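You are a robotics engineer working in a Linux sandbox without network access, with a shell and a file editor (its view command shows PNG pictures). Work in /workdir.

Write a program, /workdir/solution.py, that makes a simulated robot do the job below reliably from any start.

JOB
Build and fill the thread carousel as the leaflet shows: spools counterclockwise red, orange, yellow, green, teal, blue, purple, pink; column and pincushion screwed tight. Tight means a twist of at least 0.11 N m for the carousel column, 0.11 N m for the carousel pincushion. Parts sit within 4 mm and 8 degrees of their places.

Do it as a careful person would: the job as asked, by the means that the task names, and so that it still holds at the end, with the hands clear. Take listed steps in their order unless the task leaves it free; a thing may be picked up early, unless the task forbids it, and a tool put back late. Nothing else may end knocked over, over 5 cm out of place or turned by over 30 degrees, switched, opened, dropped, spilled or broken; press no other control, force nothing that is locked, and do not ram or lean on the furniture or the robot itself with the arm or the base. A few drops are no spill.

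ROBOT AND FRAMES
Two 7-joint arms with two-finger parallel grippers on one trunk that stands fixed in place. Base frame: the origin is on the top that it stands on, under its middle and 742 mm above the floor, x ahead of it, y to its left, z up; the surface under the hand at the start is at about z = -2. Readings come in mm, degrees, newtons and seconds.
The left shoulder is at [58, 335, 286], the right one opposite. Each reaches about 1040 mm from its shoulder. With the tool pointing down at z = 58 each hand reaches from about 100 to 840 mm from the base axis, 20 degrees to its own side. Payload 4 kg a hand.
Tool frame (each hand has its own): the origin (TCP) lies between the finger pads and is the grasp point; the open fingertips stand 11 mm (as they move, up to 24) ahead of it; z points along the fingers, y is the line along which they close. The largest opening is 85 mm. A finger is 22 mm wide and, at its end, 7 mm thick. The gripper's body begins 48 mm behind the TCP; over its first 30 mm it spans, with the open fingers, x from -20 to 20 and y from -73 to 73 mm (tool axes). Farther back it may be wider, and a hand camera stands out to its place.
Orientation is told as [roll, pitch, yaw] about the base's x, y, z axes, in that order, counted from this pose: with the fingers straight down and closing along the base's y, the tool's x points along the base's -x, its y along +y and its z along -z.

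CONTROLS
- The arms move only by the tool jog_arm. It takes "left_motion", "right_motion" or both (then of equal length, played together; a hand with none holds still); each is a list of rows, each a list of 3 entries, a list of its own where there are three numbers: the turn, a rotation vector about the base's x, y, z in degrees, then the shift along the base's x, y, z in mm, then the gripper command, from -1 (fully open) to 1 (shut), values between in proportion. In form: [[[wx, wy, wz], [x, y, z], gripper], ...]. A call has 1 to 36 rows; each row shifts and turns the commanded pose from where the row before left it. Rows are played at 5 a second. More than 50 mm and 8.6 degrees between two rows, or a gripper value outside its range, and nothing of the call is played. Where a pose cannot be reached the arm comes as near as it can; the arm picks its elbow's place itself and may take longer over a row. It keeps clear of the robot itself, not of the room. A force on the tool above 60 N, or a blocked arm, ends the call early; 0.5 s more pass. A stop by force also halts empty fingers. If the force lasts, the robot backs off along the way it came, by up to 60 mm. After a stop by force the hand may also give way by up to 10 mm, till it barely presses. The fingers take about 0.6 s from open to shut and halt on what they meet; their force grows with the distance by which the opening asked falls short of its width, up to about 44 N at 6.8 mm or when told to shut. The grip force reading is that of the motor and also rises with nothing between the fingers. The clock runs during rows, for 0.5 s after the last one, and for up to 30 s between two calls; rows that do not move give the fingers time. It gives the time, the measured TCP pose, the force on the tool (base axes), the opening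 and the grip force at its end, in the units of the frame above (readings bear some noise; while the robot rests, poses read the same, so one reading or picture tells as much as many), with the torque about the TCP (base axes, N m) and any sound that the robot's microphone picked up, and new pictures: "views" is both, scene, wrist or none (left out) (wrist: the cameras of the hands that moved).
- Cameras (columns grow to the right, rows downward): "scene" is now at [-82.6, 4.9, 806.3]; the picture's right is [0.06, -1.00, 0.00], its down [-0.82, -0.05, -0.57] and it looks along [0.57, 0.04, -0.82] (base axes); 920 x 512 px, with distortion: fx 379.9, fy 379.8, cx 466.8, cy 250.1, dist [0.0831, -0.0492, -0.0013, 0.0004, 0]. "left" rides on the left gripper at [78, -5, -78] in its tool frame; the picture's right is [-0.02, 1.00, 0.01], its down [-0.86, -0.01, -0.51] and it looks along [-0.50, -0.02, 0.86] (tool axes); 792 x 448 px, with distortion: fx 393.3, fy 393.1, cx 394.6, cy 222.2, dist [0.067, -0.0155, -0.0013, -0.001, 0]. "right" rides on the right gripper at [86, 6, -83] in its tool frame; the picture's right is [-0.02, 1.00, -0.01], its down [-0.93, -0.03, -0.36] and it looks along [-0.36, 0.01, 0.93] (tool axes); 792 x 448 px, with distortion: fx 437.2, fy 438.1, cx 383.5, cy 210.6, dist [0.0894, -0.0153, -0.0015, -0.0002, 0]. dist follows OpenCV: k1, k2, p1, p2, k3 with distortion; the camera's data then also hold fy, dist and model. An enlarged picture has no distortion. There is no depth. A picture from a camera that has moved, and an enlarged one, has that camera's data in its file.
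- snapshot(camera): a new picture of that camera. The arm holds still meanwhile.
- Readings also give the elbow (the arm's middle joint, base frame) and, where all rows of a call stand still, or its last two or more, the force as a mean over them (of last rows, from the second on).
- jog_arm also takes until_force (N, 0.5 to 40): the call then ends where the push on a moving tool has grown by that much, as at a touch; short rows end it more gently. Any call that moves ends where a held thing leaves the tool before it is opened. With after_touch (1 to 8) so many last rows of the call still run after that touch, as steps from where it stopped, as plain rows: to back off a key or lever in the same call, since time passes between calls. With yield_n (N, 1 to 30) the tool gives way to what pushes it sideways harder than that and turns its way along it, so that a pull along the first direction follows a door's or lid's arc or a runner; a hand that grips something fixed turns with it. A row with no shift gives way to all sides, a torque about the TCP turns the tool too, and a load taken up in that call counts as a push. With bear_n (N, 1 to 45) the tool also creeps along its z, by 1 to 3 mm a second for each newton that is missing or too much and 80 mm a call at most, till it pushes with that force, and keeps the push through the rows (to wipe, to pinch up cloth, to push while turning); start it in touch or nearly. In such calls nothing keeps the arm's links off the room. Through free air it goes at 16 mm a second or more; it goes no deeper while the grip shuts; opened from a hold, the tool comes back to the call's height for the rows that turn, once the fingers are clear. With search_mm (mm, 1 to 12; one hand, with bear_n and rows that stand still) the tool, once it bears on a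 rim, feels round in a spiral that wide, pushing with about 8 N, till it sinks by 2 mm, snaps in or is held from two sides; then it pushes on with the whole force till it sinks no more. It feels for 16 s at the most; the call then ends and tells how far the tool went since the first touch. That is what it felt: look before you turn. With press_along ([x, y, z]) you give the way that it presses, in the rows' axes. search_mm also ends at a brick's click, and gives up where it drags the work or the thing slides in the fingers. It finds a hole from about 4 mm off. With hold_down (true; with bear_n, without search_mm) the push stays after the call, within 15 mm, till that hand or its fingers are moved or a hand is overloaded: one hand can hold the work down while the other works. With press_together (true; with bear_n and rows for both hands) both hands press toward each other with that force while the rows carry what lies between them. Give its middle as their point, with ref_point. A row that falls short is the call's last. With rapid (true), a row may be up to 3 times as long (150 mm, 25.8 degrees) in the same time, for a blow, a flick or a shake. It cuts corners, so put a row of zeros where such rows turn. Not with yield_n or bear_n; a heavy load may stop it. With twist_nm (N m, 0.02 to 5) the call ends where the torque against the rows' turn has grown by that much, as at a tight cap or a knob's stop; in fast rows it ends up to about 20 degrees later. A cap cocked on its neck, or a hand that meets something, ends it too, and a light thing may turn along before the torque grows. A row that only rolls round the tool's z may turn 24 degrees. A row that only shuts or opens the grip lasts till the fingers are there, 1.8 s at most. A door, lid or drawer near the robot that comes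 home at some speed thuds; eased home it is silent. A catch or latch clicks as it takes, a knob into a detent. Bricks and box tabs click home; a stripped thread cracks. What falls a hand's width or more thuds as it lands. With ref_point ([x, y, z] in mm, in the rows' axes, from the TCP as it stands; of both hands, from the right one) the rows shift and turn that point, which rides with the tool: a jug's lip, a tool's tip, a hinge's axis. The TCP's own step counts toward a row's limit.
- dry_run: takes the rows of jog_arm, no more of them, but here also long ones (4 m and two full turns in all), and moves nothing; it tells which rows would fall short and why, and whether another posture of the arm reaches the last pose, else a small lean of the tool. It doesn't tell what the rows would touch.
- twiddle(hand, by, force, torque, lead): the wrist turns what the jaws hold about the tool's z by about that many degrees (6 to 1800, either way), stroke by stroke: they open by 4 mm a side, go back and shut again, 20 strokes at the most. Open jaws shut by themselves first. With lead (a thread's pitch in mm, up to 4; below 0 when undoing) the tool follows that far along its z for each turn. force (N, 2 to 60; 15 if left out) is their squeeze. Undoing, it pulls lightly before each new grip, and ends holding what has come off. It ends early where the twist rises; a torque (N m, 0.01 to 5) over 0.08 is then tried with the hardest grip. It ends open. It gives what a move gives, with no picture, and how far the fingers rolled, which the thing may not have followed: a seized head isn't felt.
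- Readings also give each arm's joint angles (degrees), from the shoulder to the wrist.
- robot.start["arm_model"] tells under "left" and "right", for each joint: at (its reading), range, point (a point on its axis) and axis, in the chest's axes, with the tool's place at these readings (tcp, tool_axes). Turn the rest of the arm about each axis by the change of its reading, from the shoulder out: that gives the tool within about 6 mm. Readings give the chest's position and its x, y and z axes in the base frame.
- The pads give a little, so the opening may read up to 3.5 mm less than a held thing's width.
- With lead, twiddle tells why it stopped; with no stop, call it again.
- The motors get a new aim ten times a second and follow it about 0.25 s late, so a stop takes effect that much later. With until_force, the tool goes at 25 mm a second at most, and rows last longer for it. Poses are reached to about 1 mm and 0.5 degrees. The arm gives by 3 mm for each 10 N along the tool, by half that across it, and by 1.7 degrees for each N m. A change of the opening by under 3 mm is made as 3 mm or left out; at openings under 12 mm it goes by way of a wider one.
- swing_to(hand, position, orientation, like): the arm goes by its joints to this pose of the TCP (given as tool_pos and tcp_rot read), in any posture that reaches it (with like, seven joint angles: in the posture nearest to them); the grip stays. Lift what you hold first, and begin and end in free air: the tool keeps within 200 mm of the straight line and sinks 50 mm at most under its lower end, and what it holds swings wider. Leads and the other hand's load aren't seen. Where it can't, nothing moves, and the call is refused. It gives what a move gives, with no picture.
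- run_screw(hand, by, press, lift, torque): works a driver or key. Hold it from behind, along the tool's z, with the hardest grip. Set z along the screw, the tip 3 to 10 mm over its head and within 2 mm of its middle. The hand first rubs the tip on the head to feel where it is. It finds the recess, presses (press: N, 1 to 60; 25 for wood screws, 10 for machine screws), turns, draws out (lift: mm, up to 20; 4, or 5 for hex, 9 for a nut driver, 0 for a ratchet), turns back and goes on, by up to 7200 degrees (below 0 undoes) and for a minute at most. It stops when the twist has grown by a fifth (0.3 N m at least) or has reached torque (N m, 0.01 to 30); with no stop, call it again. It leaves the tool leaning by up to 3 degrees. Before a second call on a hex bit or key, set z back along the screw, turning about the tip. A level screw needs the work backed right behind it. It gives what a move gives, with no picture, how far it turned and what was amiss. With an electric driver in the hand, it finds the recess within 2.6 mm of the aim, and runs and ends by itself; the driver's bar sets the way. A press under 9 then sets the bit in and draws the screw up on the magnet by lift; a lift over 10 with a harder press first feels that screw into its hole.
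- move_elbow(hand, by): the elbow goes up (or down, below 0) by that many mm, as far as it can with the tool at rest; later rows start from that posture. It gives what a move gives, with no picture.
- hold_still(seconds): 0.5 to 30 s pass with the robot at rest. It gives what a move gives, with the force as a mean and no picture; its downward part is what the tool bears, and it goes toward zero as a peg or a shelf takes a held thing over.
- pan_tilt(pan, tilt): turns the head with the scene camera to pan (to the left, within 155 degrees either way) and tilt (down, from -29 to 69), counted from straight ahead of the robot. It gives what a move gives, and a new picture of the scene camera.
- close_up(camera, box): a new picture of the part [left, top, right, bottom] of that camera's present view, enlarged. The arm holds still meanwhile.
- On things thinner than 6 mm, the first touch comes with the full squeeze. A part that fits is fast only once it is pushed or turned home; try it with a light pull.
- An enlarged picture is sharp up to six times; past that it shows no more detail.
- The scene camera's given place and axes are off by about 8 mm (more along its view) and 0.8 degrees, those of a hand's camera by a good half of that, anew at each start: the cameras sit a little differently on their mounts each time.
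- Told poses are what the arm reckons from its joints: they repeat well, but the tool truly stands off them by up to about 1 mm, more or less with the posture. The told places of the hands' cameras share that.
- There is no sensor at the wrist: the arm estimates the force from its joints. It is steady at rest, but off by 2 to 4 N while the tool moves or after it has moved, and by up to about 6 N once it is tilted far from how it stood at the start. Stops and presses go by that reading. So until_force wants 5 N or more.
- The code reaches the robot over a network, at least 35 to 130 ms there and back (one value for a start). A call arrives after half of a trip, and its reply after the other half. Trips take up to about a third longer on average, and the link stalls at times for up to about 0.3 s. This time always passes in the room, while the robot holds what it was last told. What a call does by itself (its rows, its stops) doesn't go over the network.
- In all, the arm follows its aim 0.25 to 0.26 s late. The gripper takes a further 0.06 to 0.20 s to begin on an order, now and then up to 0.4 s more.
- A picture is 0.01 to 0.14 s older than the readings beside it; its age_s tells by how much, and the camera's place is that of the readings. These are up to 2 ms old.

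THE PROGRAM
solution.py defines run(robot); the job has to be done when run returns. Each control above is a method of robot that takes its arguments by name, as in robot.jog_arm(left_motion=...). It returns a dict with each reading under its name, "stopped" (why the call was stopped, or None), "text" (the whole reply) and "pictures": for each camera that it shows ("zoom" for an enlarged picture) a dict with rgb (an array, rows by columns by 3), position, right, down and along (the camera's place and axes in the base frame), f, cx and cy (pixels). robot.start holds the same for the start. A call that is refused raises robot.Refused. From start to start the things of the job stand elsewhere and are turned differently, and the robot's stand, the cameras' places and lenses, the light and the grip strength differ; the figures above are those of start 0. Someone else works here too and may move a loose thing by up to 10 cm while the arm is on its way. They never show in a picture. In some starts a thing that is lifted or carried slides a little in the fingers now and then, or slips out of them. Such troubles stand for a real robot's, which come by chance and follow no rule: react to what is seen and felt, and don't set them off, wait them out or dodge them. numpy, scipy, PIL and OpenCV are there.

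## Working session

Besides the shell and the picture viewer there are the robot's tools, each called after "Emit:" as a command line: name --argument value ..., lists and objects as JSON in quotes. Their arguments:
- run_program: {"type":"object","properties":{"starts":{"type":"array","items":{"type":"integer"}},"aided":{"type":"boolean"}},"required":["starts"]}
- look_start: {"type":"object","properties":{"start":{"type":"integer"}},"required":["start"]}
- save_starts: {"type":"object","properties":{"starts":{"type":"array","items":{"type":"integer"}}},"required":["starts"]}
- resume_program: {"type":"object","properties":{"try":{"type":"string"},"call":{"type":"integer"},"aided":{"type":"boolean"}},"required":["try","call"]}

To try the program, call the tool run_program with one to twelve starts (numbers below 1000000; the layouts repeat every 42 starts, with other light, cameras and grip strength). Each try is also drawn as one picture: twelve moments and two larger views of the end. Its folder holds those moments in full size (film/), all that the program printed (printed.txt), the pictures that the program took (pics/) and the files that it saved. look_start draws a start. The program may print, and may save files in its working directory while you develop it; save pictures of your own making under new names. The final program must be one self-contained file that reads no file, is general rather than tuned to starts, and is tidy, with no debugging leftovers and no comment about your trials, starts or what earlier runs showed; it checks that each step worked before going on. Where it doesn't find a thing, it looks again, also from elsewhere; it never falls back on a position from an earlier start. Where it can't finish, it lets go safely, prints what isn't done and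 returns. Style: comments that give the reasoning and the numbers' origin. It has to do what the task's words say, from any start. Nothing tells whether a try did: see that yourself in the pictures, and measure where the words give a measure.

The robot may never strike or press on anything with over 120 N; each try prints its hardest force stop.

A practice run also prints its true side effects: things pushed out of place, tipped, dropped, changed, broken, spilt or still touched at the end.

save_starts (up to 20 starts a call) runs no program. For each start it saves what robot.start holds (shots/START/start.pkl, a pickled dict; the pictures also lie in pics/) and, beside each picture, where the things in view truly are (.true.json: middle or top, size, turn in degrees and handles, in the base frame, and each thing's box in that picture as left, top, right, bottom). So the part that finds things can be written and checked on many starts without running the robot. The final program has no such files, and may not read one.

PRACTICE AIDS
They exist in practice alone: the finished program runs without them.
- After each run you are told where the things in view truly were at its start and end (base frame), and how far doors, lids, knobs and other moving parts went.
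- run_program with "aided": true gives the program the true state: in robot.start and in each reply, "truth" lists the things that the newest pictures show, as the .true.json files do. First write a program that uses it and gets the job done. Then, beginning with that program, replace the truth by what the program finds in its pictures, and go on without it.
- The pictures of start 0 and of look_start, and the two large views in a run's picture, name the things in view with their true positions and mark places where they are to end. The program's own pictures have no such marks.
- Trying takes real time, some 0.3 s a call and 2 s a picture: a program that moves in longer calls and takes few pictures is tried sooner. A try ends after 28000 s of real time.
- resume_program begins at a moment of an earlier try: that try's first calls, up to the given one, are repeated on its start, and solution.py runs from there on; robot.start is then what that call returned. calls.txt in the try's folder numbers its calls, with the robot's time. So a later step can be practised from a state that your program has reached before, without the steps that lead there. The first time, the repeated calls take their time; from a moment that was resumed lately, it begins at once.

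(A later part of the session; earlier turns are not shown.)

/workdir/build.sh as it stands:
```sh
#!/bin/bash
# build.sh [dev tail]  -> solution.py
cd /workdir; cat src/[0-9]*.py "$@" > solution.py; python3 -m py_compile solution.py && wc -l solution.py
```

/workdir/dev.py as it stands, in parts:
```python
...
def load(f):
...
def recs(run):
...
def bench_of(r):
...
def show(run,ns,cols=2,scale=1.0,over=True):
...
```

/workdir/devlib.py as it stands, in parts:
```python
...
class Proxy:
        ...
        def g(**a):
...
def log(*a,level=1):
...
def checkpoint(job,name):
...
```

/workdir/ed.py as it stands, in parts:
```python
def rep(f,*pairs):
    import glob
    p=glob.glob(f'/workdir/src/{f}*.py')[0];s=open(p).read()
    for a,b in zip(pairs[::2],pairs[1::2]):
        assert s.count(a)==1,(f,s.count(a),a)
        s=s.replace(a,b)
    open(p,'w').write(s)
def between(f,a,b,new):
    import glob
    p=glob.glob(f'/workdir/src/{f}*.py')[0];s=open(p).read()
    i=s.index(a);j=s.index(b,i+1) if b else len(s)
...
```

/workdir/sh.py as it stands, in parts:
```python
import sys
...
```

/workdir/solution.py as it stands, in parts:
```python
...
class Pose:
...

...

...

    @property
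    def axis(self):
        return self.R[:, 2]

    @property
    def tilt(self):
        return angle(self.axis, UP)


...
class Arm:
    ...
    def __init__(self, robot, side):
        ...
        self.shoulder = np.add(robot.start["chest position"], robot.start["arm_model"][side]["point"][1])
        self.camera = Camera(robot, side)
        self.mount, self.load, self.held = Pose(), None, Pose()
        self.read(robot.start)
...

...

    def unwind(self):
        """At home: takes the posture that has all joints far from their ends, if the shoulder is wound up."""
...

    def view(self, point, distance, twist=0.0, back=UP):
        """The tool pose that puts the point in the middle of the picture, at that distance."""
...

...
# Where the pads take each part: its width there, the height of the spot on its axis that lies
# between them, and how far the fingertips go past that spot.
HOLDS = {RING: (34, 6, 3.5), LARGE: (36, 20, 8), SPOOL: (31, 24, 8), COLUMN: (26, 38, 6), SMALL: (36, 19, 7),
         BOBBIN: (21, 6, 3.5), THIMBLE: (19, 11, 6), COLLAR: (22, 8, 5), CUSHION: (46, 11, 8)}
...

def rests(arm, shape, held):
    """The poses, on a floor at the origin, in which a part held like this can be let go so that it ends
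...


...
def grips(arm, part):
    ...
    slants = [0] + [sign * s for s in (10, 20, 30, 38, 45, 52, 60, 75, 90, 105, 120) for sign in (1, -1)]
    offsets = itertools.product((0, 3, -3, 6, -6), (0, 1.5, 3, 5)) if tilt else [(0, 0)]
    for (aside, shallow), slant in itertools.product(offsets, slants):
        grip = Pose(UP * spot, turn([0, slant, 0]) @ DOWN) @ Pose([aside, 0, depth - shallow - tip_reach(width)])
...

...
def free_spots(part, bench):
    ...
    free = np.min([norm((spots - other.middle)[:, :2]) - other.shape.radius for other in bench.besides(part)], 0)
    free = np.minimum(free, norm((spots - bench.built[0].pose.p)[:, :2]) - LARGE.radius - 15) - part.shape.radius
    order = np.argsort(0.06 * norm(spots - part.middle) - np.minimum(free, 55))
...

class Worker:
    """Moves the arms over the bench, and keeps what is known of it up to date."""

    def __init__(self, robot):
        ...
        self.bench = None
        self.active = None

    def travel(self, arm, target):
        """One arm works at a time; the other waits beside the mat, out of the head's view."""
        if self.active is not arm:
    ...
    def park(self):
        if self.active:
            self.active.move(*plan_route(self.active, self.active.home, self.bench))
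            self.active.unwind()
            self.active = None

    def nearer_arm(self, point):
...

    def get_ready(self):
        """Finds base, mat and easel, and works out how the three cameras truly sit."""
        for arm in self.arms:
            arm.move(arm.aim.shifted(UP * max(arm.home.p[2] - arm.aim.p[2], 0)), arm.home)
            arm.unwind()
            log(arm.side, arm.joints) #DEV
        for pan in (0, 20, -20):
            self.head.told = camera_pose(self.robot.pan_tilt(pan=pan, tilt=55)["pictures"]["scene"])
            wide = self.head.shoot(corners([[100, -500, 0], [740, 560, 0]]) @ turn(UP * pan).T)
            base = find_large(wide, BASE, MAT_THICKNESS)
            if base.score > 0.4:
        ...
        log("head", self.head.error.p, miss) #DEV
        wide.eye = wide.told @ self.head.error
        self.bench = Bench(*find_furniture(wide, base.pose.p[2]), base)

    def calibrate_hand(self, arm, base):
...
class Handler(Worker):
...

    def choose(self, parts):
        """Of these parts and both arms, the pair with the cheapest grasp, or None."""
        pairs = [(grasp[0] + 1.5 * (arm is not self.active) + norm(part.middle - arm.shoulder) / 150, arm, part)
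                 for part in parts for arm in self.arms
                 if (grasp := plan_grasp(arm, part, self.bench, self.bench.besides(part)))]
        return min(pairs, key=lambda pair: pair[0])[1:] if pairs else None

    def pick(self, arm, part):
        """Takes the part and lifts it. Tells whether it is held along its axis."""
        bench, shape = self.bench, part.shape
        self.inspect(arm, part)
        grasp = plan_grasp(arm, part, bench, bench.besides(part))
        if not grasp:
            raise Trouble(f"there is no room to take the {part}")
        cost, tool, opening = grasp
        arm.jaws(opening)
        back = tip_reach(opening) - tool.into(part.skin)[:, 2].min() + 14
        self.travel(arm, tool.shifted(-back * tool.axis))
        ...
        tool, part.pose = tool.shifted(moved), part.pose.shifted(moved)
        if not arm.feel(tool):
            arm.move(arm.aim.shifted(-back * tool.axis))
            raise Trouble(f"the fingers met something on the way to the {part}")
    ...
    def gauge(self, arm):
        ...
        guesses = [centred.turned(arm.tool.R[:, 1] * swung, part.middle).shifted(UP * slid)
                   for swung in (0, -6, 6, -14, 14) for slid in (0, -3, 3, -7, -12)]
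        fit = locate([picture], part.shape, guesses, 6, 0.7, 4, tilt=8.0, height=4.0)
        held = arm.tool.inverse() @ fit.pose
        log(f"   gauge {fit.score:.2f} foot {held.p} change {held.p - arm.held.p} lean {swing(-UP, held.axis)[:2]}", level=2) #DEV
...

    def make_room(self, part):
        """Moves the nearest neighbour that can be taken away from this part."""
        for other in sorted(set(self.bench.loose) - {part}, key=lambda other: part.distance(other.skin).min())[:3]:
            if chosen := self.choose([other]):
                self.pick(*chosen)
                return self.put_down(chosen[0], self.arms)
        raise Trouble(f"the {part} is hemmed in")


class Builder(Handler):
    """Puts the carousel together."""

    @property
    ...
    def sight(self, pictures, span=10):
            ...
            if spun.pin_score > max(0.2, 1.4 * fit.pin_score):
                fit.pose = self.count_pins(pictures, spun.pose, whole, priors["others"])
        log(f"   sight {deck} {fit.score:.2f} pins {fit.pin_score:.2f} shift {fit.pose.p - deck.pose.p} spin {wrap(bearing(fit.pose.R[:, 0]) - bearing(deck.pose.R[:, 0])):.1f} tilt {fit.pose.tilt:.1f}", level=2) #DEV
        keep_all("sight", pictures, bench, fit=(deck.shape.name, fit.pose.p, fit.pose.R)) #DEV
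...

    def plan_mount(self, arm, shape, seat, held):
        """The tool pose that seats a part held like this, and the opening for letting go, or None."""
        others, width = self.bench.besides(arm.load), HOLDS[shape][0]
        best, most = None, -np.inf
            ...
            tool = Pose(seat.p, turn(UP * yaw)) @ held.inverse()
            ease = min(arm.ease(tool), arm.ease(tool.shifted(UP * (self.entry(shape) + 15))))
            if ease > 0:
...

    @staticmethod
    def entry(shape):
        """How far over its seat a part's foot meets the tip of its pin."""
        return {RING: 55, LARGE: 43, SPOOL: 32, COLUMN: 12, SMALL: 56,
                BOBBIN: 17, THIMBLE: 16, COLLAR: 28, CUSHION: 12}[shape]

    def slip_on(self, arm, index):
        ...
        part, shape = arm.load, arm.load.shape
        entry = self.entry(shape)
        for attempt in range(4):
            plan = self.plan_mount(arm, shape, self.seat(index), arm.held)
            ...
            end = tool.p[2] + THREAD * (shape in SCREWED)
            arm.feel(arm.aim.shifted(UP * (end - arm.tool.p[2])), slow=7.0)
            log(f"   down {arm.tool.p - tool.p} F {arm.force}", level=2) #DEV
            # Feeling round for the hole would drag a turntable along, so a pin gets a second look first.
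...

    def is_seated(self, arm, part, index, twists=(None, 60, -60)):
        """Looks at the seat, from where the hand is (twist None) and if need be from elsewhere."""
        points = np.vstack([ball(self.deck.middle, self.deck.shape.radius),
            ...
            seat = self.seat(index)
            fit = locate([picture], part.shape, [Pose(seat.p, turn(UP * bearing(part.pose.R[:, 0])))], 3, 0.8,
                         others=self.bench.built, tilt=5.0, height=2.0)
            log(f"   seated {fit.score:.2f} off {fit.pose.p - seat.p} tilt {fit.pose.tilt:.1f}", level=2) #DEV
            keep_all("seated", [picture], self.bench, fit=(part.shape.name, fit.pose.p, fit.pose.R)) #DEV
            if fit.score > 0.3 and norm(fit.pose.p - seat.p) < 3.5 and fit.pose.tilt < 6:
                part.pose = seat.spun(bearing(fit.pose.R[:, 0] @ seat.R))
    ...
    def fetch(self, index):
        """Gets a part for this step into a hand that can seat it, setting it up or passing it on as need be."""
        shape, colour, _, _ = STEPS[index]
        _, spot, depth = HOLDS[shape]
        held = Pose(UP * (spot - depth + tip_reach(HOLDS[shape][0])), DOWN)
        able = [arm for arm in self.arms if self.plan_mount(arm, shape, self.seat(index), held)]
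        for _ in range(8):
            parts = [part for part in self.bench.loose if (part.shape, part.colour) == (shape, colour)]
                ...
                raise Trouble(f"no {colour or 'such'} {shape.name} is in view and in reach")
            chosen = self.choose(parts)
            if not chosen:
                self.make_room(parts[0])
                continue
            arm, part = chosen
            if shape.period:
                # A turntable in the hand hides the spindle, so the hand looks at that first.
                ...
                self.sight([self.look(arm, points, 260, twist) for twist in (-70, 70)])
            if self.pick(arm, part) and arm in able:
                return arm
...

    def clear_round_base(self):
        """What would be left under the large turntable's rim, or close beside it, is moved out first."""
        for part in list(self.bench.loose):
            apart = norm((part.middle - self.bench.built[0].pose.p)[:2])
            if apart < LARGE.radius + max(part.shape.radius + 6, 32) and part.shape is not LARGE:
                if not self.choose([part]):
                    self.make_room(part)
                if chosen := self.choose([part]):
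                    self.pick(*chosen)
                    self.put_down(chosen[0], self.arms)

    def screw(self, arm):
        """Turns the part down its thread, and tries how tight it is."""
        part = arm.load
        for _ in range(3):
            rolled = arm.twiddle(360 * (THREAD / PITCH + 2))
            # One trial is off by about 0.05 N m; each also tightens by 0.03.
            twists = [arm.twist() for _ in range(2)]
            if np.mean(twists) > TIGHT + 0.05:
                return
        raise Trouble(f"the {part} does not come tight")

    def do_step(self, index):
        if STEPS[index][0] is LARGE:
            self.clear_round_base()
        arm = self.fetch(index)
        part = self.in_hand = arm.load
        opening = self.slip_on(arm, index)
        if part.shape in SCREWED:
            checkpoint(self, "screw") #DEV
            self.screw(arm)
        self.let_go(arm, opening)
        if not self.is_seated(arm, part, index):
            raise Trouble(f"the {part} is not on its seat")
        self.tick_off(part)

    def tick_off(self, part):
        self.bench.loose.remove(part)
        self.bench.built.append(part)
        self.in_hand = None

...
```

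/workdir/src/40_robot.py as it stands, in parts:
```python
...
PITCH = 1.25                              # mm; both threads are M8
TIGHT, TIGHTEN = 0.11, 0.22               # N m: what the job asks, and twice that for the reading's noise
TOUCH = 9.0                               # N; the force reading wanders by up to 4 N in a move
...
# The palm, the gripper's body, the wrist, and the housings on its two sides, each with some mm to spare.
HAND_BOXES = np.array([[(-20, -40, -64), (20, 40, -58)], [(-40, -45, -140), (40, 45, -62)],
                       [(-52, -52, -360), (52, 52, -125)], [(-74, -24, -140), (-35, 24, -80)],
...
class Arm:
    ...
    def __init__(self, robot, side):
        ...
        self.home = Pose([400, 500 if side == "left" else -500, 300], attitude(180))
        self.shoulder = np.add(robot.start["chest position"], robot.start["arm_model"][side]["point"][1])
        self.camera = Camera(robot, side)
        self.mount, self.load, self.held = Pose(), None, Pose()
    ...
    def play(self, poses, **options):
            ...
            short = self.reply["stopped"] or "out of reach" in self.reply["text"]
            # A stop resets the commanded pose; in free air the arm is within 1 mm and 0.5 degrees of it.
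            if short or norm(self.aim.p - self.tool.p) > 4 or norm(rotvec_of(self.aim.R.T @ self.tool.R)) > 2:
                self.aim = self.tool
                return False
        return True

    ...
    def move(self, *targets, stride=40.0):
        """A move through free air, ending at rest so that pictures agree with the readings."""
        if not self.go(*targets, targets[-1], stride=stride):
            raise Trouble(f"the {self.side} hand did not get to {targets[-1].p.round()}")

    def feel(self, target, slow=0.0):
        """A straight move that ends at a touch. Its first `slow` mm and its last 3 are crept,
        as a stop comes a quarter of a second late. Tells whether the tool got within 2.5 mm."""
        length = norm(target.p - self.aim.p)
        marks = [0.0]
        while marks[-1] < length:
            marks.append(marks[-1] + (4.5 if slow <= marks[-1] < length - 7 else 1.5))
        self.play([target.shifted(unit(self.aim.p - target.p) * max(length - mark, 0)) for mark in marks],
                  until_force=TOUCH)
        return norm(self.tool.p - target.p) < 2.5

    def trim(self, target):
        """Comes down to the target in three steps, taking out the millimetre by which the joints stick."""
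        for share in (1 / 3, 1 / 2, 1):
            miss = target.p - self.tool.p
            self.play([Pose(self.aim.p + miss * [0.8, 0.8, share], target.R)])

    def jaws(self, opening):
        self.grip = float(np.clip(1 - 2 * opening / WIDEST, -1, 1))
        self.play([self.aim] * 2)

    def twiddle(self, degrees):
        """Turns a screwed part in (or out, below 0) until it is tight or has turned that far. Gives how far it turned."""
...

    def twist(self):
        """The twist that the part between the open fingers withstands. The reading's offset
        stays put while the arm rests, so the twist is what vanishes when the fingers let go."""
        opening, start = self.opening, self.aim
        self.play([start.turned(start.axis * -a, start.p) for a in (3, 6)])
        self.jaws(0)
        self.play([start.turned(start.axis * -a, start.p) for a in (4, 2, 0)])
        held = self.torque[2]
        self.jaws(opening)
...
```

```bash
cd /workdir && grep -rhoE "the commanded pose[^']*" runs/*/printed.txt runs/*/log.txt | sort | uniq -c | sort -rn | cut -c1-330 | head; sed -n 1,22p runs/019_start11/log.txt | cut -c1-170 | tail -13; grep -E "gauge" runs/019_start*/log.txt | awk -F'change' '{print substr($1,10,8), $2}' | cut -c1-60 | awk 'NR%2==0' | head -50 | paste - - 
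```

```text
     17 the commanded pose now lies on the row
      5 the commanded pose is now the measured one
      2 the commanded pose is now the measured one []
[38 78s] mat 0.46 [520.2  45.4   1.5]
[38 78s] easel 0.64 [309.3  -0.6  -8.5]
[59 108s] survey 20 / 20 collar [ 687. -163.    4.] t31 e1.2; bobbin [658. -67.   8.] t0 e1.0 margin (np.float64(0.09), 'orange')
[59 108s] checkpoint 0
[61 127s] inspect column 0.47 moved [-0.3 -0.2 -0.1] tilt 0
[64 130s] pick column right cost 0.0 open 40 score 0.51 moved [ 0.1  0.  -0. ]
[66 137s]    grip 26.0 at [-0.1  0.2  1.4] F [-1.9  0.   3.1]
[68 138s]    gauge 0.56 foot [-0.3  0.  57.8] change [-0.5 -0.4  0.3] lean [0.3 0.3]
[68 138s] put down column at [471.8 229.1   1.8] tilt 0 tool [ 0. -0. -1.]
[70 146s]    at [-0.9  0.   0.2] F [-1.4 -0.6 -0.2] joints [ 50.3  68.7 -13.3  35.4  13.   77.   11.4]
[74 155s] inspect bearing ring 0.69 moved [-0.2  0.   0.2] tilt 0
[77 158s] pick bearing ring right cost 0.0 open 48 score 0.68 moved [ 0.2 -0.3  0.3]
[79 162s]    grip 33.6 at [-0.7  0.8  0.5] F [-1.   0.3 -0.3]
start0/l  [ 0.6  1.  -0.5] lean [0.  0.6]	start0/l  [ 0.7  1.2 -0.5] lean [0.1 0.2]
start0/l  [-0.2 -0.9  0.3] lean [-0.1  0.2]	start0/l  [ 0.2 -0.5 -0.3] lean [-0.2  0.1]
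start0/l  [ 0.2 -2.4 -0.1] lean [  0.5 -59.9]	start0/l  [-0.2  0.8 -0.6] lean [-0.1  0.2]
start0/l  [-1.9 -0.2  1.4] lean [ 0.5 -0.5]	start1/l  [ 0.3 -1.  -0. ] lean [ 0.1 -0.3]
start1/l  [0.1 0.  0.3] lean [-0.4  0.1]	start1/l  [ 0.7  0.4 -1.6] lean [-0.1  0.1]
start1/l  [ 0.7  0.1 -0.8] lean [ -0.2 -44.7]	start1/l  [ 1.   0.4 -1.5] lean [-0.1  0.1]
start1/l  [ 1.  -0.3 -1.6] lean [-0.4  0.3]	start1/l  [ 0.9  0.6 -1.3] lean [-0.3 -0.1]
start1/l  [ 0.4 -0.9 -0.5] lean [  0.8 -59.9]	start1/l  [ 0.  -0.1  0.3] lean [ 0.1 -0.2]
start1/l  [ 1.5 -0.2 -1.8] lean [-0.5  0.1]	start1/l  [0.1 0.3 0.6] lean [-0.1  0.1]
start1/l  [-0.4 -0.5  0.1] lean [-0.5 -2.1]	start1/l  [ 0.5  0.9 -1.7] lean [-0.5  1.2]
start1/l  [-0.  -0.4 -0.2] lean [-0.2  0.2]	start11/  [-0.5 -0.4  0.3] lean [0.3 0.3]
start11/  [ 1.5 -0.4 -4.8] lean [0.8 3.6]	start11/  [ 0.3  0.1 -0.5] lean [ 0.1 -0.2]
start11/  [ 0.1  1.1 -0. ] lean [0.1 0.3]	start11/  [-0.3  0.9 -0.3] lean [0.2 0.2]
start11/  [ 0.1 -0.5 -0.8] lean [ 0.1 -0. ]	start11/  [-0.2  0.7 -0.1] lean [0.3 0. ]
start11/  [0.1 1.4 0.1] lean [-1.4 -0. ]	start11/  [ 0.6  0.  -0.4] lean [-0.1  0.1]
start17/  [ 0.6  0.5 -0.1] lean [-0.1  0.3]	start17/  [-0.  -0.1 -0.3] lean [-0.2  0.1]
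start17/  [ 0.2 -1.1 -0. ] lean [-0.1 -0. ]	start17/  [ 0.4 -1.4  0.1] lean [ 0. -0.]
start17/  [ 0.3 -1.7 -0.3] lean [-0.3  0.1]	start3/l  [ 0.4 -1.1 -0.3] lean [-0.2  0.5]
start3/l  [-0.1 -1.2  0.2] lean [-0.2 -0.1]	start3/l  [ 0.5  0.8 -0.9] lean [ 0.1 -0.1]
start3/l  [ 0.2  1.2 -1.1] lean [ 0.  -0.1]	start3/l  [ 0.2  0.3 -1.3] lean [-0.3 -0.4]
start3/l  [-0.1  0.6 -0.5] lean [-0.1 -0.1]	start6/l  [ 0.2 -0.3 -0.3] lean [0.5 0.6]
start6/l  [ 0.3 -1.3 -0.3] lean [0.2 0.1]	start6/l  [ 0.4 -0.2 -0.3] lean [0.1 0.1]
start6/l  [ 1.1 -0.5 16.9] lean [-0.   0.1]	start6/l  [-0.  -0.7 -0.4] lean [0.1 0.1]
start6/l  [ 0.6 -0.7 -1.4] lean [-0.2 -0.2]	
```

```bash
cd /workdir && grep -rhE "the commanded pose now" runs/*/printed.txt | head -2 | cut -c1-600; sed -n 23,42p runs/019_start11/log.txt | cut -c1-130; grep -B4 -A4 "16.9" runs/019_start6/log.txt | cut -c1-130; python3 sh.py 019_start11 83,93 2 0.8
```

```text
[82 167s]    sight base 0.67 pins 0.68 shift [-0.1 -0.2  0.3] spin -0.0 tilt 0.1
[83 167s]    gauge 0.27 foot [-0.3  0.6 30.8] change [-1.  -0.4  4.5] lean [ 0.1 10.5]
[87 171s]    over [-0.3 -0.1 57.8] F [-0.1  0.3 -0.1]
[88 174s]    ! jog_arm stopped in row 11 (right hand): the force on the tool changed by as much as was asked; the commanded pose n
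[88 174s]    down [-1.5 -1.3 38.5] F [-2.2 -3.   2.4]
[89 178s]    ! jog_arm the right tool went since the first touch: [-0.5, -0.8, -7.4] stopped in row 3 (right hand): it sank and be
[90 179s]    ! jog_arm stopped in row 4 (right hand): the force on the tool changed by as much as was asked; the commanded pose no
[90 179s] SEARCH bearing ring [-1.7 -2.1 30.7]
[90 179s] JAM bearing ring 30.7
[93 182s]    sight base 0.60 pins 0.60 shift [0.5 0.3 0. ] spin -0.0 tilt 0.1
[94 182s]    gauge 0.51 foot [ 1.2  0.1 26. ] change [ 1.5 -0.4 -4.8] lean [0.8 3.6]
[98 186s]    over [ 0.   0.8 58.2] F [-0.7 -1.3  0.6]
[99 191s]    down [-0.3  0.4  0.7] F [-1.8 -1.5  2.6]
[102 194s]    sight base 0.61 pins 0.62 shift [-0.2  0.  -0.1] spin -0.0 tilt 0.2
[102 194s]    seated 0.70 off [0.4 1.  1.2] tilt 0.5
[102 194s] checkpoint 1
[104 196s] inspect bobbin 0.71 moved [-0.3 -1.   0.1] tilt 1
[107 199s] pick bobbin right cost 0.0 open 35 score 0.67 moved [-0.1  0.   0.4]
[109 203s]    grip 20.0 at [-0.7 -0.1  0.2] F [-1.2  0.1  0.5]
[111 205s]    gauge 0.52 foot [-0.9  0.3 28.6] change [-1.3 -0.1  1.7] lean [ 0.1 -1.9]
[191 334s] inspect green spool 0.77 moved [-0.6 -0.1 -0.2] tilt 0
[194 338s] pick green spool left cost 0.5 open 45 score 0.71 moved [ 0.1 -0.1  0.4]
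[196 343s]    grip 29.5 at [1.1 0.5 0.4] F [0.7 0.7 1.2]
[199 348s]    sight large turntable 0.51 pins 0.46 shift [ 0.3 -0.  -0.5] spin 0.5 tilt 0.4
[200 348s]    gauge 0.71 foot [ 0.1  0.  57. ] change [ 1.1 -0.5 16.9] lean [-0.   0.1]
[204 351s]    over [-0.2 -0.4 35.2] F [-0.3 -0.1 -0.4]
[205 355s]    down [-0.2  0.   0.2] F [0.7 1.  0.1]
[208 358s]    sight large turntable 0.54 pins 0.52 shift [0.1 0.2 0.2] spin -0.0 tilt 0.3
[208 358s]    seated 0.71 off [-0.5  0.3  0. ] tilt 0.2
```

View /workdir/pics/m.png

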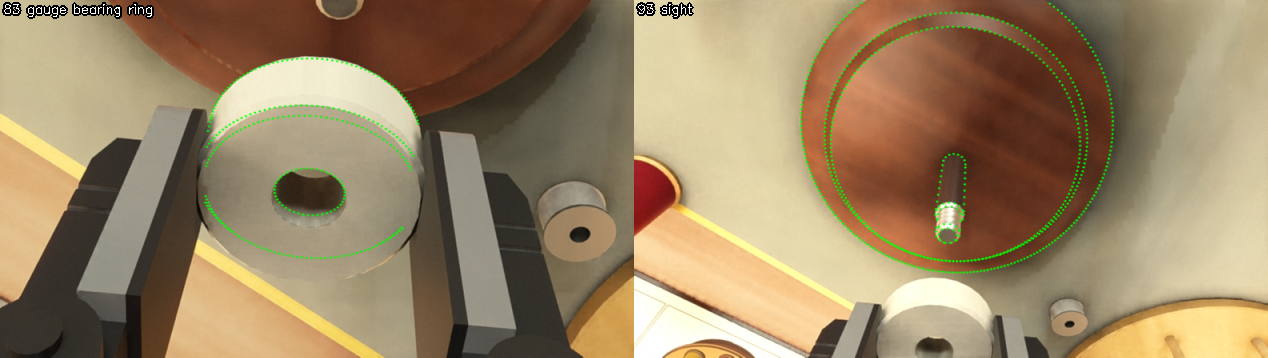

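```bash
cd /workdir && grep -rhE "the commanded pose now" runs/0[01]*/printed.txt runs/*/log.txt | awk '{print length($0), $0}' | sort -rn | head -1 | cut -c1-700
```

```text
215 [232 419s]    down [ 0.5 -0.8 29.8] F [-0.5 -1.   2.8] stopped in row 8 (left hand): the force on the tool changed by as much as was asked; the commanded pose now lies on the row's line, as far along as the tool got
```

```bash
cd /workdir && grep -B5 -A3 "slipped" runs/019_start3/log.txt | cut -c1-200 | head -12; grep -n "put down" runs/019_start11/log.txt | cut -c1-120; cat > t13.py <<'E'
exec(open('dev.py').read())
R=recs('019_start11')
r=[x for x in R if x['tag']=='inspect bobbin'][-1]
b=bench_of(r)
class Rb: start=pickle.load(open('shots/11/start.pkl','rb'))
arms=[Arm(Rb,'left'),Arm(Rb,'right')]
print(b.built[0].pose.p)
for p in b.loose:
    print(p,p.pose.p,norm((p.pose.p-b.built[0].pose.p)[:2]).round(),[ (g and (round(g[0],1),g[2])) for g in [plan_grasp(a,p,b,b.besides(p)) for a in arms]])
E
timeout 300 python3 t13.py
```

```text
[242 414s] checkpoint 8
[244 419s] inspect purple spool 0.72 moved [-0.6 -0.9 -0.3] tilt 0
[247 422s] pick purple spool left cost 0.0 open 45 score 0.73 moved [-0.   0.1  0.3]
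[249 426s]    grip 30.4 at [ 0.5 -0.4  1.2] F [ 0.4 -0.8  1. ]
[251 430s]    ! jog_arm heard: thud stopped in row 8 (left hand): the held thing left the tool; the commanded pose is now the measured one
[251 430s] TROUBLE the purple spool slipped out of the fingers
[251 430s] checkpoint trouble
[254 435s]    sight large turntable 0.57 pins 0.55 shift [ 1.2 -0.6 -1.4] spin 0.1 tilt 0.1
[256 440s]    sight large turntable 0.60 pins 0.60 shift [-0.9  0.6  1.3] spin -0.1 tilt 0.4
18:[68 138s] put down column at [471.8 229.1   1.8] tilt 0 tool [ 0. -0. -1.]
43:[111 205s] put down bobbin at [ 647.9 -271.4    1.8] tilt 0 tool [ 0.  0. -1.]
[507.58  35.45   1.34]
thimble [604.49 325.93   1.55] 306.0 [(np.float64(0.0), 33), None]
bobbin [474.77 -87.24   1.76] 127.0 [(np.float64(11.6), 35), (np.float64(12.2), 35)]
pincushion [565.41 -83.27   1.61] 132.0 [(np.float64(3.0), 52), (np.float64(3.3), 52)]
collar [ 683.41 -162.99   -3.45] 265.0 [(np.float64(17.8), 36), (np.float64(14.5), 36)]
thimble [661.97  10.39   1.55] 156.0 [(np.float64(0.4), 33), (np.float64(0.8), 33)]
thimble [376.41 196.16   1.53] 207.0 [(np.float64(1.7), 33), (np.float64(0.0), 33)]
```

```bash
cd /workdir && grep -B2 "no room" runs/019_start11/log.txt | cut -c1-200 | head -8; python3 - <<'E'
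exec(open('dev.py').read())
R=recs('019_start11')
r=[x for x in R if x['tag']=='inspect bobbin'][-1]
print(r['n'],r['fit'][1],Pose(*r['fit'][1:]).tilt)
show('019_start11',[r['n']],1,1)
E
```

```text
[397 770s] checkpoint 14
[399 774s] inspect bobbin 0.78 moved [ 0.2 -0.4 -0.2] tilt 0
[399 774s] TROUBLE there is no room to take the bobbin
--
[424 804s] checkpoint 14
[426 816s] inspect bobbin 0.75 moved [ 0.1 -0.5 -0.2] tilt 0
[426 816s] TROUBLE there is no room to take the bobbin
--
476 [474.84 -87.7    1.58] 0.051047123556775834
```

View /workdir/pics/m.png

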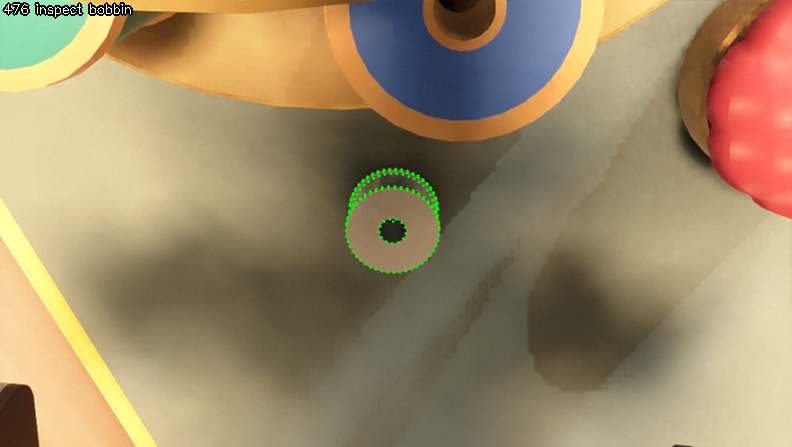

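```bash
cd /workdir && python3 - <<'E'
from ed import *
rep('40',
'''TIGHT, TIGHTEN = 0.11, 0.22               # N m: what the job asks, and twice that for the reading's noise''',
'''TIGHT, TIGHTEN = 0.11, 0.2                # N m: what the job asks, and that with twice the reading's noise''',
'[[(-20, -40, -64), (20, 40, -58)]','[[(-20, -40, -64), (20, 40, -48)]',
'''            # A stop resets the commanded pose; in free air the arm is within 1 mm and 0.5 degrees of it.
            if short or norm(self.aim.p - self.tool.p) > 4 or norm(rotvec_of(self.aim.R.T @ self.tool.R)) > 2:
                self.aim = self.tool
                return False
''','''            if short:
                self.aim = self.tool
                return False
''',
'''        if not self.go(*targets, targets[-1], stride=stride):
            raise Trouble(f"the {self.side} hand did not get to {targets[-1].p.round()}")
''','''        arrived = self.go(*targets, targets[-1], stride=stride)
        if arrived and norm(self.tool.p - self.aim.p) > 2.5:
            log(f"LAG {self.tool.p - self.aim.p} {self.joints}") #DEV
            arrived = self.play([self.aim] * 4)
            log(f"LAG {self.tool.p - self.aim.p} {self.force}") #DEV
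        # Rows are relative, and stops reset the commanded pose, so the readings keep `aim` from drifting.
        miss = self.tool.p - self.aim.p
        self.aim = self.aim.turned(0.4 * rotvec_of(self.tool.R @ self.aim.R.T), self.aim.p).shifted(0.4 * miss)
        if not arrived or norm(miss) > 6:
            raise Trouble(f"the {self.side} hand did not get to {targets[-1].p.round()}")
''')
between('40','    def feel(','    def trim(','''    def feel(self, target, slow=0.0):
        """A straight move that ends at a touch; gives how far short the tool stayed. Its first `slow` mm
        and its last few are crept, as a stop comes a quarter of a second late. By then a part
        may have slipped over the chamfer that it touched, so the move goes on as long as it gains."""
        way = unit(target.p - self.aim.p)
        short = (target.p - self.aim.p) @ way
        for _ in range(4):
            marks = [0.0]
            while marks[-1] < short:
                marks.append(marks[-1] + (4.5 if slow <= marks[-1] < short - 7 else 1.5))
            free = self.play([target.shifted(-way * max(short - mark, 0)) for mark in marks], until_force=TOUCH)
            before, short, slow = short, (target.p - self.tool.p) @ way, 7.0
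            if not free:
                self.aim = target.shifted(-way * short)
            if free or short < 2 or before - short < 2:
                break
        return short

''')
between('40','    def twiddle(','    def twist(','''    def roll(self, degrees):
        """Turns the hand about its own axis, which takes the last joint alone."""
        count = int(abs(degrees) / 8) + 2
        self.play([self.aim.spun(degrees * i / count) for i in range(1, count + 1)])

    def twiddle(self, degrees):
        """Turns a screwed part in (or out, below 0) until it is tight or has turned that far.
        Gives how far the fingers rolled; they end open and turned as they began."""
        rolled, way, wrist = 0.0, float(np.sign(degrees)), self.joints[6]
        for _ in range(5):  # a call lasts a minute, or two and a half turns, at most
            reply = self.read(self.robot.twiddle(hand=self.side, by=way * min(abs(degrees) - rolled, 1800),
                                                 force=10, torque=TIGHTEN, lead=way * PITCH))
            rolled += abs(reply["fingers rolled"])
            log(f"   twiddle {rolled} {reply['stopped']} at {self.tool.p} j7 {self.joints[6]}", level=2) #DEV
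            if reply["stopped"] or rolled > abs(degrees) - 30:
                break
        self.aim = self.tool
        self.jaws(HOLDS[self.load.shape][0] + 10)
        self.roll(self.roll_sign * (wrist - self.joints[6]))
        log(f"   wrist {wrist} {self.joints[6]}", level=2) #DEV
        return rolled

''')
rep('40','''        opening, start = self.opening, self.aim
        self.play([start.turned(start.axis * -a, start.p) for a in (3, 6)])
        self.jaws(0)
        self.play([start.turned(start.axis * -a, start.p) for a in (4, 2, 0)])
''','''        opening = self.opening
        self.roll(-6)
        self.jaws(0)
        self.roll(6)
''',
'''        self.shoulder = np.add(robot.start["chest position"], robot.start["arm_model"][side]["point"][1])
''','''        model = robot.start["arm_model"][side]
        self.shoulder = np.add(robot.start["chest position"], model["point"][1])
''')
E
python3 - <<'E'
import pickle,numpy as np
s=pickle.load(open('/workdir/shots/11/start.pkl','rb'))
for k in ('left','right'):
    m=s['arm_model'][k];print(m['axis'][6],m['tool_axes'],m['range'])
E
```

```text
[0.0, 0.0, -1.0] [[-1.0, 0.0002, 0.0], [0.0002, 1.0, 0.0], [0.0, 0.0, -1.0]] [[-175.0, 175.0], [-126.0, 126.0], [-175.0, 175.0], [2.0, 145.0], [-175.0, 175.0], [-117.0, 117.0], [-175.0, 175.0]]
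[0.0005, 0.0008, 1.0] [[-1.0, -0.0005, 0.0005], [-0.0005, 1.0, -0.0008], [-0.0005, -0.0008, -1.0]] [[-175.0, 175.0], [-126.0, 126.0], [-175.0, 175.0], [2.0, 145.0], [-175.0, 175.0], [-117.0, 117.0], [-175.0, 175.0]]
```

```bash
cd /workdir && python3 - <<'E'
from ed import *
rep('40','''        self.camera = Camera(robot, side)
''','''        self.roll_sign = np.sign(np.dot(model["axis"][6], model["tool_axes"][2]))
        self.camera = Camera(robot, side)
''')
between('40','    def unwind(','    def view(','''    def loosen(self):
        """Takes wrist and elbow away from the ends of their joints, with the fingers staying where they are."""
        if abs(self.joints[6]) > 150:
            self.roll(-self.roll_sign * np.sign(self.joints[6]) * 40)
        self.raise_elbow()

    def unwind(self):
        """Swings to the home posture, which has all joints far from their ends. It wants free air."""
        self.read(self.robot.swing_to(hand=self.side, position=self.home.p.tolist(),
                                      orientation=[0, 0, 180], like=HOME_JOINTS))
        self.aim = self.tool

    def go_home(self, *by_way_of):
        self.move(*by_way_of, self.home)
        if np.abs(self.joints - HOME_JOINTS).max() > 50:
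            self.unwind()

''')
rep('60','COLUMN: (26, 38, 6)','COLUMN: (26, 43, 6)',
'''    offsets = itertools.product((0, 3, -3, 6, -6), (0, 1.5, 3, 5)) if tilt else [(0, 0)]
''','''    offsets = itertools.product((0, 3, -3, 6, -6) if tilt else [0], (0, 1.5, 3, 5))
''',
'- LARGE.radius - 15) - part.shape.radius','- LARGE.radius - 35) - part.shape.radius',
'''# between them, and how far the fingertips go past that spot.
''','''# between them, and how far the fingertips go past that spot. The column's tip stays 3 mm off the palm.
''')
rep('70','''        if self.active:
            self.active.move(*plan_route(self.active, self.active.home, self.bench))
            self.active.unwind()
            self.active = None
''','''        if arm := self.active:
            load = arm.load
            try:
                arm.go_home(*plan_route(arm, arm.home, self.bench))
            except Trouble as trouble:
                log("PARK", trouble, arm.joints, level=0) #DEV
                if load is not arm.load:
                    raise
                # A swing sinks 50 mm at most, so from over the easel it meets nothing.
                arm.loosen()
                arm.go(arm.aim.shifted(UP * (EASEL_HEIGHT + 130 - arm.aim.p[2])))
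                arm.unwind()
            self.active = None
''',
'''            arm.move(arm.aim.shifted(UP * max(arm.home.p[2] - arm.aim.p[2], 0)), arm.home)
            arm.unwind()
''','''            arm.go_home(arm.aim.shifted(UP * max(arm.home.p[2] - arm.aim.p[2], 0)))
''')
rep('75','''    def choose(self, parts):
        """Of these parts and both arms, the pair with the cheapest grasp, or None."""
        pairs = [(grasp[0] + 1.5 * (arm is not self.active) + norm(part.middle - arm.shoulder) / 150, arm, part)
                 for part in parts for arm in self.arms
                 if (grasp := plan_grasp(arm, part, self.bench, self.bench.besides(part)))]
        return min(pairs, key=lambda pair: pair[0])[1:] if pairs else None

    def pick(self, arm, part):
        """Takes the part and lifts it. Tells whether it is held along its axis."""
        bench, shape = self.bench, part.shape
        self.inspect(arm, part)
        grasp = plan_grasp(arm, part, bench, bench.besides(part))
        if not grasp:
            raise Trouble(f"there is no room to take the {part}")
        cost, tool, opening = grasp
        arm.jaws(opening)
''','''    def choose(self, parts, able):
        """The arm, the part and the grasp that cost least and stand a close look, or None.
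        An arm that is not among the `able` ones would have to pass the part on."""
        for _ in range(3):
            pairs = [(max(grasp[0], 12 * (arm not in able)) + 1.5 * (arm is not self.active)
                      + norm(part.middle - arm.shoulder) / 150, arm, part) for part in parts for arm in self.arms
                     if (grasp := plan_grasp(arm, part, self.bench, self.bench.besides(part)))]
            if pairs:
                _, arm, part = min(pairs, key=lambda pair: pair[0])
                self.inspect(arm, part)
                if grasp := plan_grasp(arm, part, self.bench, self.bench.besides(part)):
                    return arm, part, grasp
        return None

    def pick(self, arm, part, grasp):
        """Takes the part and lifts it. Tells whether it is held along its axis."""
        bench, shape = self.bench, part.shape
        cost, tool, opening = grasp
        arm.jaws(opening)
''',
'''        if not arm.feel(tool):
''','''        if arm.feel(tool) > 2.5:
            log(f"   short {arm.tool.p - tool.p} F {arm.force}", level=2) #DEV
''',
'''        fit = locate([picture], part.shape, guesses, 6, 0.7, 4, tilt=8.0, height=4.0)
''','''        fit = refine([picture], part.shape, centred, 1.5, tilt=4.0, height=2.0)
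        shifted = locate([picture], part.shape, guesses, 6, 0.7, 4, tilt=8.0, height=4.0)
        if shifted.score > 1.15 * fit.score:
            fit = shifted
''',
'for slid in (0, -3, 3, -7, -12)]','for slid in (0, -3, 3, -7, -12, -18)]',
'''            if chosen := self.choose([other]):
                self.pick(*chosen)
                return self.put_down(chosen[0], self.arms)
        raise Trouble(f"the {part} is hemmed in")
''','''            if self.set_aside(other):
                return
        raise Trouble(f"the {part} is hemmed in")
''',
'''    def make_room(self, part):''','''    def set_aside(self, part):
        """Moves the part to a free place. Tells whether there was room to take it."""
        if chosen := self.choose([part], self.arms):
            self.pick(*chosen)
            self.put_down(chosen[0], self.arms)
        return bool(chosen)

    def make_room(self, part):''')
rep('80','''    """Puts the carousel together."""
''','''    """Puts the carousel together. `in_hand` is the part last taken for seating, until it is seen to sit."""

    in_hand = None
''',
'''                fit.pose = self.count_pins(pictures, spun.pose, whole, priors["others"])
''','''                fit = spun
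                fit.pose = self.count_pins(pictures, spun.pose, whole, priors["others"])
''',
'''            arm.feel(arm.aim.shifted(UP * (end - arm.tool.p[2])), slow=7.0)
''','''            arm.feel(arm.aim.shifted(UP * (end - arm.tool.p[2])), slow=7.0)
''',
'''            chosen = self.choose(parts)
            if not chosen:
                self.make_room(parts[0])
                continue
            arm, part = chosen
''','''            chosen = self.choose(parts, able)
            if not chosen:
                self.make_room(parts[0])
                continue
            arm = chosen[0]
''','''            if self.pick(arm, part) and arm in able:''','''            if self.pick(*chosen) and arm in able:''',
'''        shape, colour, _, _ = STEPS[index]
        _, spot, depth = HOLDS[shape]
        held = Pose(UP * (spot - depth + tip_reach(HOLDS[shape][0])), DOWN)
        able = [arm for arm in self.arms if self.plan_mount(arm, shape, self.seat(index), held)]
''','''        shape, colour, _, _ = STEPS[index]
        able = self.able(index)
''',
'''    @staticmethod
    def entry(shape):
        """How far over its seat a part's foot meets the tip of its pin."""
        return {RING: 55, LARGE: 43, SPOOL: 32, COLUMN: 12, SMALL: 56,
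                BOBBIN: 17, THIMBLE: 16, COLLAR: 28, CUSHION: 12}[shape]
''','''    def able(self, index):
        """The arms that reach this step's seat, the nearer one first."""
        shape, seat = STEPS[index][0], self.seat(index)
        return [arm for arm in sorted(self.arms, key=lambda arm: norm(seat.p - arm.shoulder))
                if self.plan_mount(arm, shape, seat, held_straight(shape))]
''','(self.entry(shape) + 15)','(ENTRY[shape] + 15)','''        entry = self.entry(shape)
''','''        entry = ENTRY[shape]
''')
rep('60','''def rests(arm''','''def held_straight(shape):
    """The pose in the tool frame of a part that is held along its axis."""
    width, spot, depth = HOLDS[shape]
    return Pose(UP * (spot - depth + tip_reach(width)), DOWN)


def rests(arm''')
rep('70','''

class Worker:''','''# How far over its seat a part's foot meets the tip of its pin.
ENTRY = {RING: 55, LARGE: 43, SPOOL: 32, COLUMN: 12, SMALL: 56, BOBBIN: 17, THIMBLE: 16, COLLAR: 28, CUSHION: 12}
SCREWED = (COLUMN, CUSHION)
THREAD = 5.5  # mm of a stud's 12 that hold; the rest is a plain lead-in


class Worker:''')
between('80','    def clear_round_base(',None,'''    def clear_round_base(self):
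        """What would be left under the large turntable's rim, or too close beside it, is moved out first.
        Beside the finished carousel it is the hand's body that needs the room, no longer just a finger."""
        for part in list(self.bench.loose):
            apart = norm((part.middle - self.bench.built[0].pose.p)[:2]) - LARGE.radius
            needed = max(part.shape.radius + 6, 32 if part.shape in (SPOOL, COLUMN) else 50)
            if apart < needed and part.shape is not LARGE and not self.set_aside(part):
                self.make_room(part)
                self.set_aside(part)

    def screw(self, arm):
        """Turns the part down its thread from where that begins, and tries how tight it is."""
        part, lowest = arm.load, arm.tool.p[2] - THREAD - 1
        for _ in range(4):
            arm.twiddle(360 * (THREAD / PITCH + 1))
            # One trial is off by about 0.05 N m; each also tightens by 0.03.
            twist = arm.twist()
            if twist > TIGHT + 0.2 or twist + arm.twist() > 2 * TIGHT + 0.1:
                return
            # A thread that has not caught leaves the part where it was, and the fingers too low on it.
            if arm.tool.p[2] < lowest:
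                arm.move(arm.aim.shifted(UP * THREAD))
        raise Trouble(f"the {part} does not come tight")

    def screw_again(self, part, index):
        """Takes hold of a part that was left standing on its stud, and screws it tight."""
        arm, held = self.able(index)[0], held_straight(part.shape)
        self.sight([self.look(arm, ball(self.deck.middle, self.deck.shape.reach), 260)])
        tool, opening = self.plan_mount(arm, part.shape, self.seat(index).shifted(UP * THREAD), held, part)
        arm.jaws(opening)
        self.travel(arm, tool.shifted(UP * (part.shape.height - HOLDS[part.shape][1] + 20)))
        if arm.feel(tool) > 2.5:
            raise Trouble(f"the fingers met something on the way to the {part}")
        arm.load, arm.held = part, held
        self.screw(arm)
        self.let_go(arm, opening)

    def do_step(self, index):
        if STEPS[index][0] is LARGE:
            self.clear_round_base()
        arm = self.fetch(index)
        part = self.in_hand = arm.load
        opening = self.slip_on(arm, index)
        if part.shape in SCREWED:
            checkpoint(self, "screw") #DEV
            self.screw(arm)
        self.let_go(arm, opening)
        if not self.is_seated(arm, part, index):
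            raise Trouble(f"the {part} is not on its seat")
        self.tick_off(part)

    def tick_off(self, part):
        self.bench.loose.remove(part)
        self.bench.built.append(part)
        self.in_hand = None

    def back_off(self):
        """Draws the working hand straight out of wherever it is, and parks it. Gives it if it still holds a part."""
        if arm := self.active:
            if arm.grip < 1:
                arm.load = None
            if arm.tool.p[2] < arm.home.p[2]:
                arm.go(arm.aim.shifted(75 * (UP if arm.load else -arm.aim.axis)), stride=10.0)
            self.park()
        return next((arm for arm in self.arms if arm.load), None)

    def take_stock(self, index):
        """After trouble nothing is taken for granted: frees the hand, and finds the carousel and all parts anew."""
        holder = self.back_off()
        wide = self.head.shoot(ball(self.deck.middle, 220))
        part, near = None if holder else self.in_hand, self.nearer_arm(self.deck.middle)
        # A turntable that got onto its spindle hides the deck under it.
        seated = part and part.shape.period and self.is_seated(near, part, index, [0])
        if not seated:
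            self.sight([wide], 130)
        if holder:
            self.travel(holder, holder.home)
            self.put_down(holder, self.arms)
        elif part and (seated or self.is_seated(near, part, index, [0, 60], THREAD * (part.shape in SCREWED))):
            if part.shape in SCREWED:
                self.screw_again(part, index)
            if self.is_seated(self.active, part, index, [0, 60, -60]):
                return self.tick_off(part)
        self.in_hand = None
        self.survey()

    def build(self):
        """Works through the steps. Each gets several tries."""
        failures = 0
        while not self.bench or self.steps_done < len(STEPS):
            try:
                if not self.ready:
                    self.get_ready()
                    self.survey()
                elif failures:
                    self.take_stock(self.steps_done)
                checkpoint(self, self.steps_done) #DEV
                if self.steps_done < len(STEPS):
                    self.do_step(self.steps_done)
                failures = 0
            except (Trouble, self.robot.Refused) as trouble:
                log("TROUBLE", trouble, level=1) #DEV
                checkpoint(self, "trouble") #DEV
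                failures += 1
                if failures > 4:
                    return self.give_up(trouble)
        self.park()

    def give_up(self, reason):
        """Sets down what is in hand, takes the hands away and tells what is left to do."""
        for _ in range(2):
            try:
                if holder := self.back_off():
                    self.put_down(holder, [])
                    self.park()
                break
            except (Trouble, self.robot.Refused) as trouble:
                print(f"While clearing the hands: {trouble}.")
        left = [f"{colour or ''} {shape.name}".strip() for shape, colour, _, _ in STEPS[self.steps_done:]]
        print(f"Stopped because {reason}. Not yet on the carousel: {', '.join(left)}.")
''')
rep('80','''    def plan_mount(self, arm, shape, seat, held):''','''    def plan_mount(self, arm, shape, seat, held):''',
'self.bench.besides(arm.load), HOLDS[shape][0]','self.bench.besides(arm.load, self.in_hand), HOLDS[shape][0]',
'.shifted(UP * THREAD), held, part)','.shifted(UP * THREAD), held)',
'while not self.bench or self.steps_done','while self.steps_done',
'''    @property
    def deck(self):''','''    @property
    def steps_done(self):
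        return len(self.bench.built) - 1 if self.bench else 0

    @property
    def deck(self):''',
'''    def is_seated(self, arm, part, index, twists=(None, 60, -60)):
        """Looks at the seat, from where the hand is (twist None) and if need be from elsewhere."""''',
'''    def is_seated(self, arm, part, index, twists=(None, 60, -60), proud=0.0):
        """Whether the part is on its seat, or at most `proud` mm over it. Looks from
        where the hand is (twist None) and if need be from elsewhere."""''',
'''            fit = locate([picture], part.shape, [Pose(seat.p, turn(UP * bearing(part.pose.R[:, 0])))], 3, 0.8,
                         others=self.bench.built, tilt=5.0, height=2.0)
''','''            guesses = [Pose(seat.p + UP * z, turn(UP * bearing(part.pose.R[:, 0]))) for z in {0.0, proud}]
            fit = locate([picture], part.shape, guesses, 3, 0.8, others=self.bench.built, tilt=5.0, height=2.0)
''','''norm(fit.pose.p - seat.p) < 3.5 and''','''norm(fit.pose.p - seat.p) < 3.5 + proud and''')
rep('70','''        self.active = None

    def travel''','''        self.active = None
        self.ready = False

    def travel''',
'''        wide.eye = wide.told @ self.head.error
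        self.bench = Bench(*find_furniture(wide, base.pose.p[2]), base)
''','''        if pan:
            wide = self.overview(0)
        wide.eye = wide.told @ self.head.error
        self.bench, self.ready = Bench(*find_furniture(wide, base.pose.p[2]), base), True
''',
'''            self.head.told = camera_pose(self.robot.pan_tilt(pan=pan, tilt=55)["pictures"]["scene"])
            wide = self.head.shoot(corners([[100, -500, 0], [740, 560, 0]]) @ turn(UP * pan).T)
''','''            wide = self.overview(pan)
''',
'''    def get_ready(self):''','''    def overview(self, pan):
        """The head's picture of the table in front of the robot."""
        self.head.told = camera_pose(self.robot.pan_tilt(pan=pan, tilt=55)["pictures"]["scene"])
        return self.head.shoot(corners([[100, -500, 0], [740, 560, 0]]) @ turn(UP * pan).T)

    def get_ready(self):''')
E
cat > tail_full.py <<'E'
def run(robot):
    global PX
    cv2.setNumThreads(1)
    PX=Proxy(robot)
    job=Builder(PX)
    try:
        job.build();log('END',job.steps_done,'of',len(STEPS),level=0)
    except BaseException: log(traceback.format_exc(),level=1);log(traceback.format_exc().split('\n')[-2],level=0)
E
cat > tail_final.py <<'E'


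def run(robot):
    Builder(robot).build()
E
./build.sh devlib.py tail_full.py; timeout 300 python3 t13.py; python3 -m pyflakes solution.py 2>&1 | head
```

```text
1805 solution.py
[507.58  35.45   1.34]
thimble [604.49 325.93   1.55] 306.0 [(np.float64(0.0), 33), (np.float64(14.0), 33)]
bobbin [474.77 -87.24   1.76] 127.0 [(np.float64(11.6), 35), (np.float64(12.2), 35)]
pincushion [565.41 -83.27   1.61] 132.0 [(np.float64(3.0), 52), (np.float64(3.3), 52)]
collar [ 683.41 -162.99   -3.45] 265.0 [(np.float64(17.8), 36), (np.float64(14.5), 36)]
thimble [661.97  10.39   1.55] 156.0 [(np.float64(0.4), 33), (np.float64(0.8), 33)]
thimble [376.41 196.16   1.53] 207.0 [(np.float64(1.7), 33), (np.float64(0.0), 33)]
python3.13: No module named pyflakes
```

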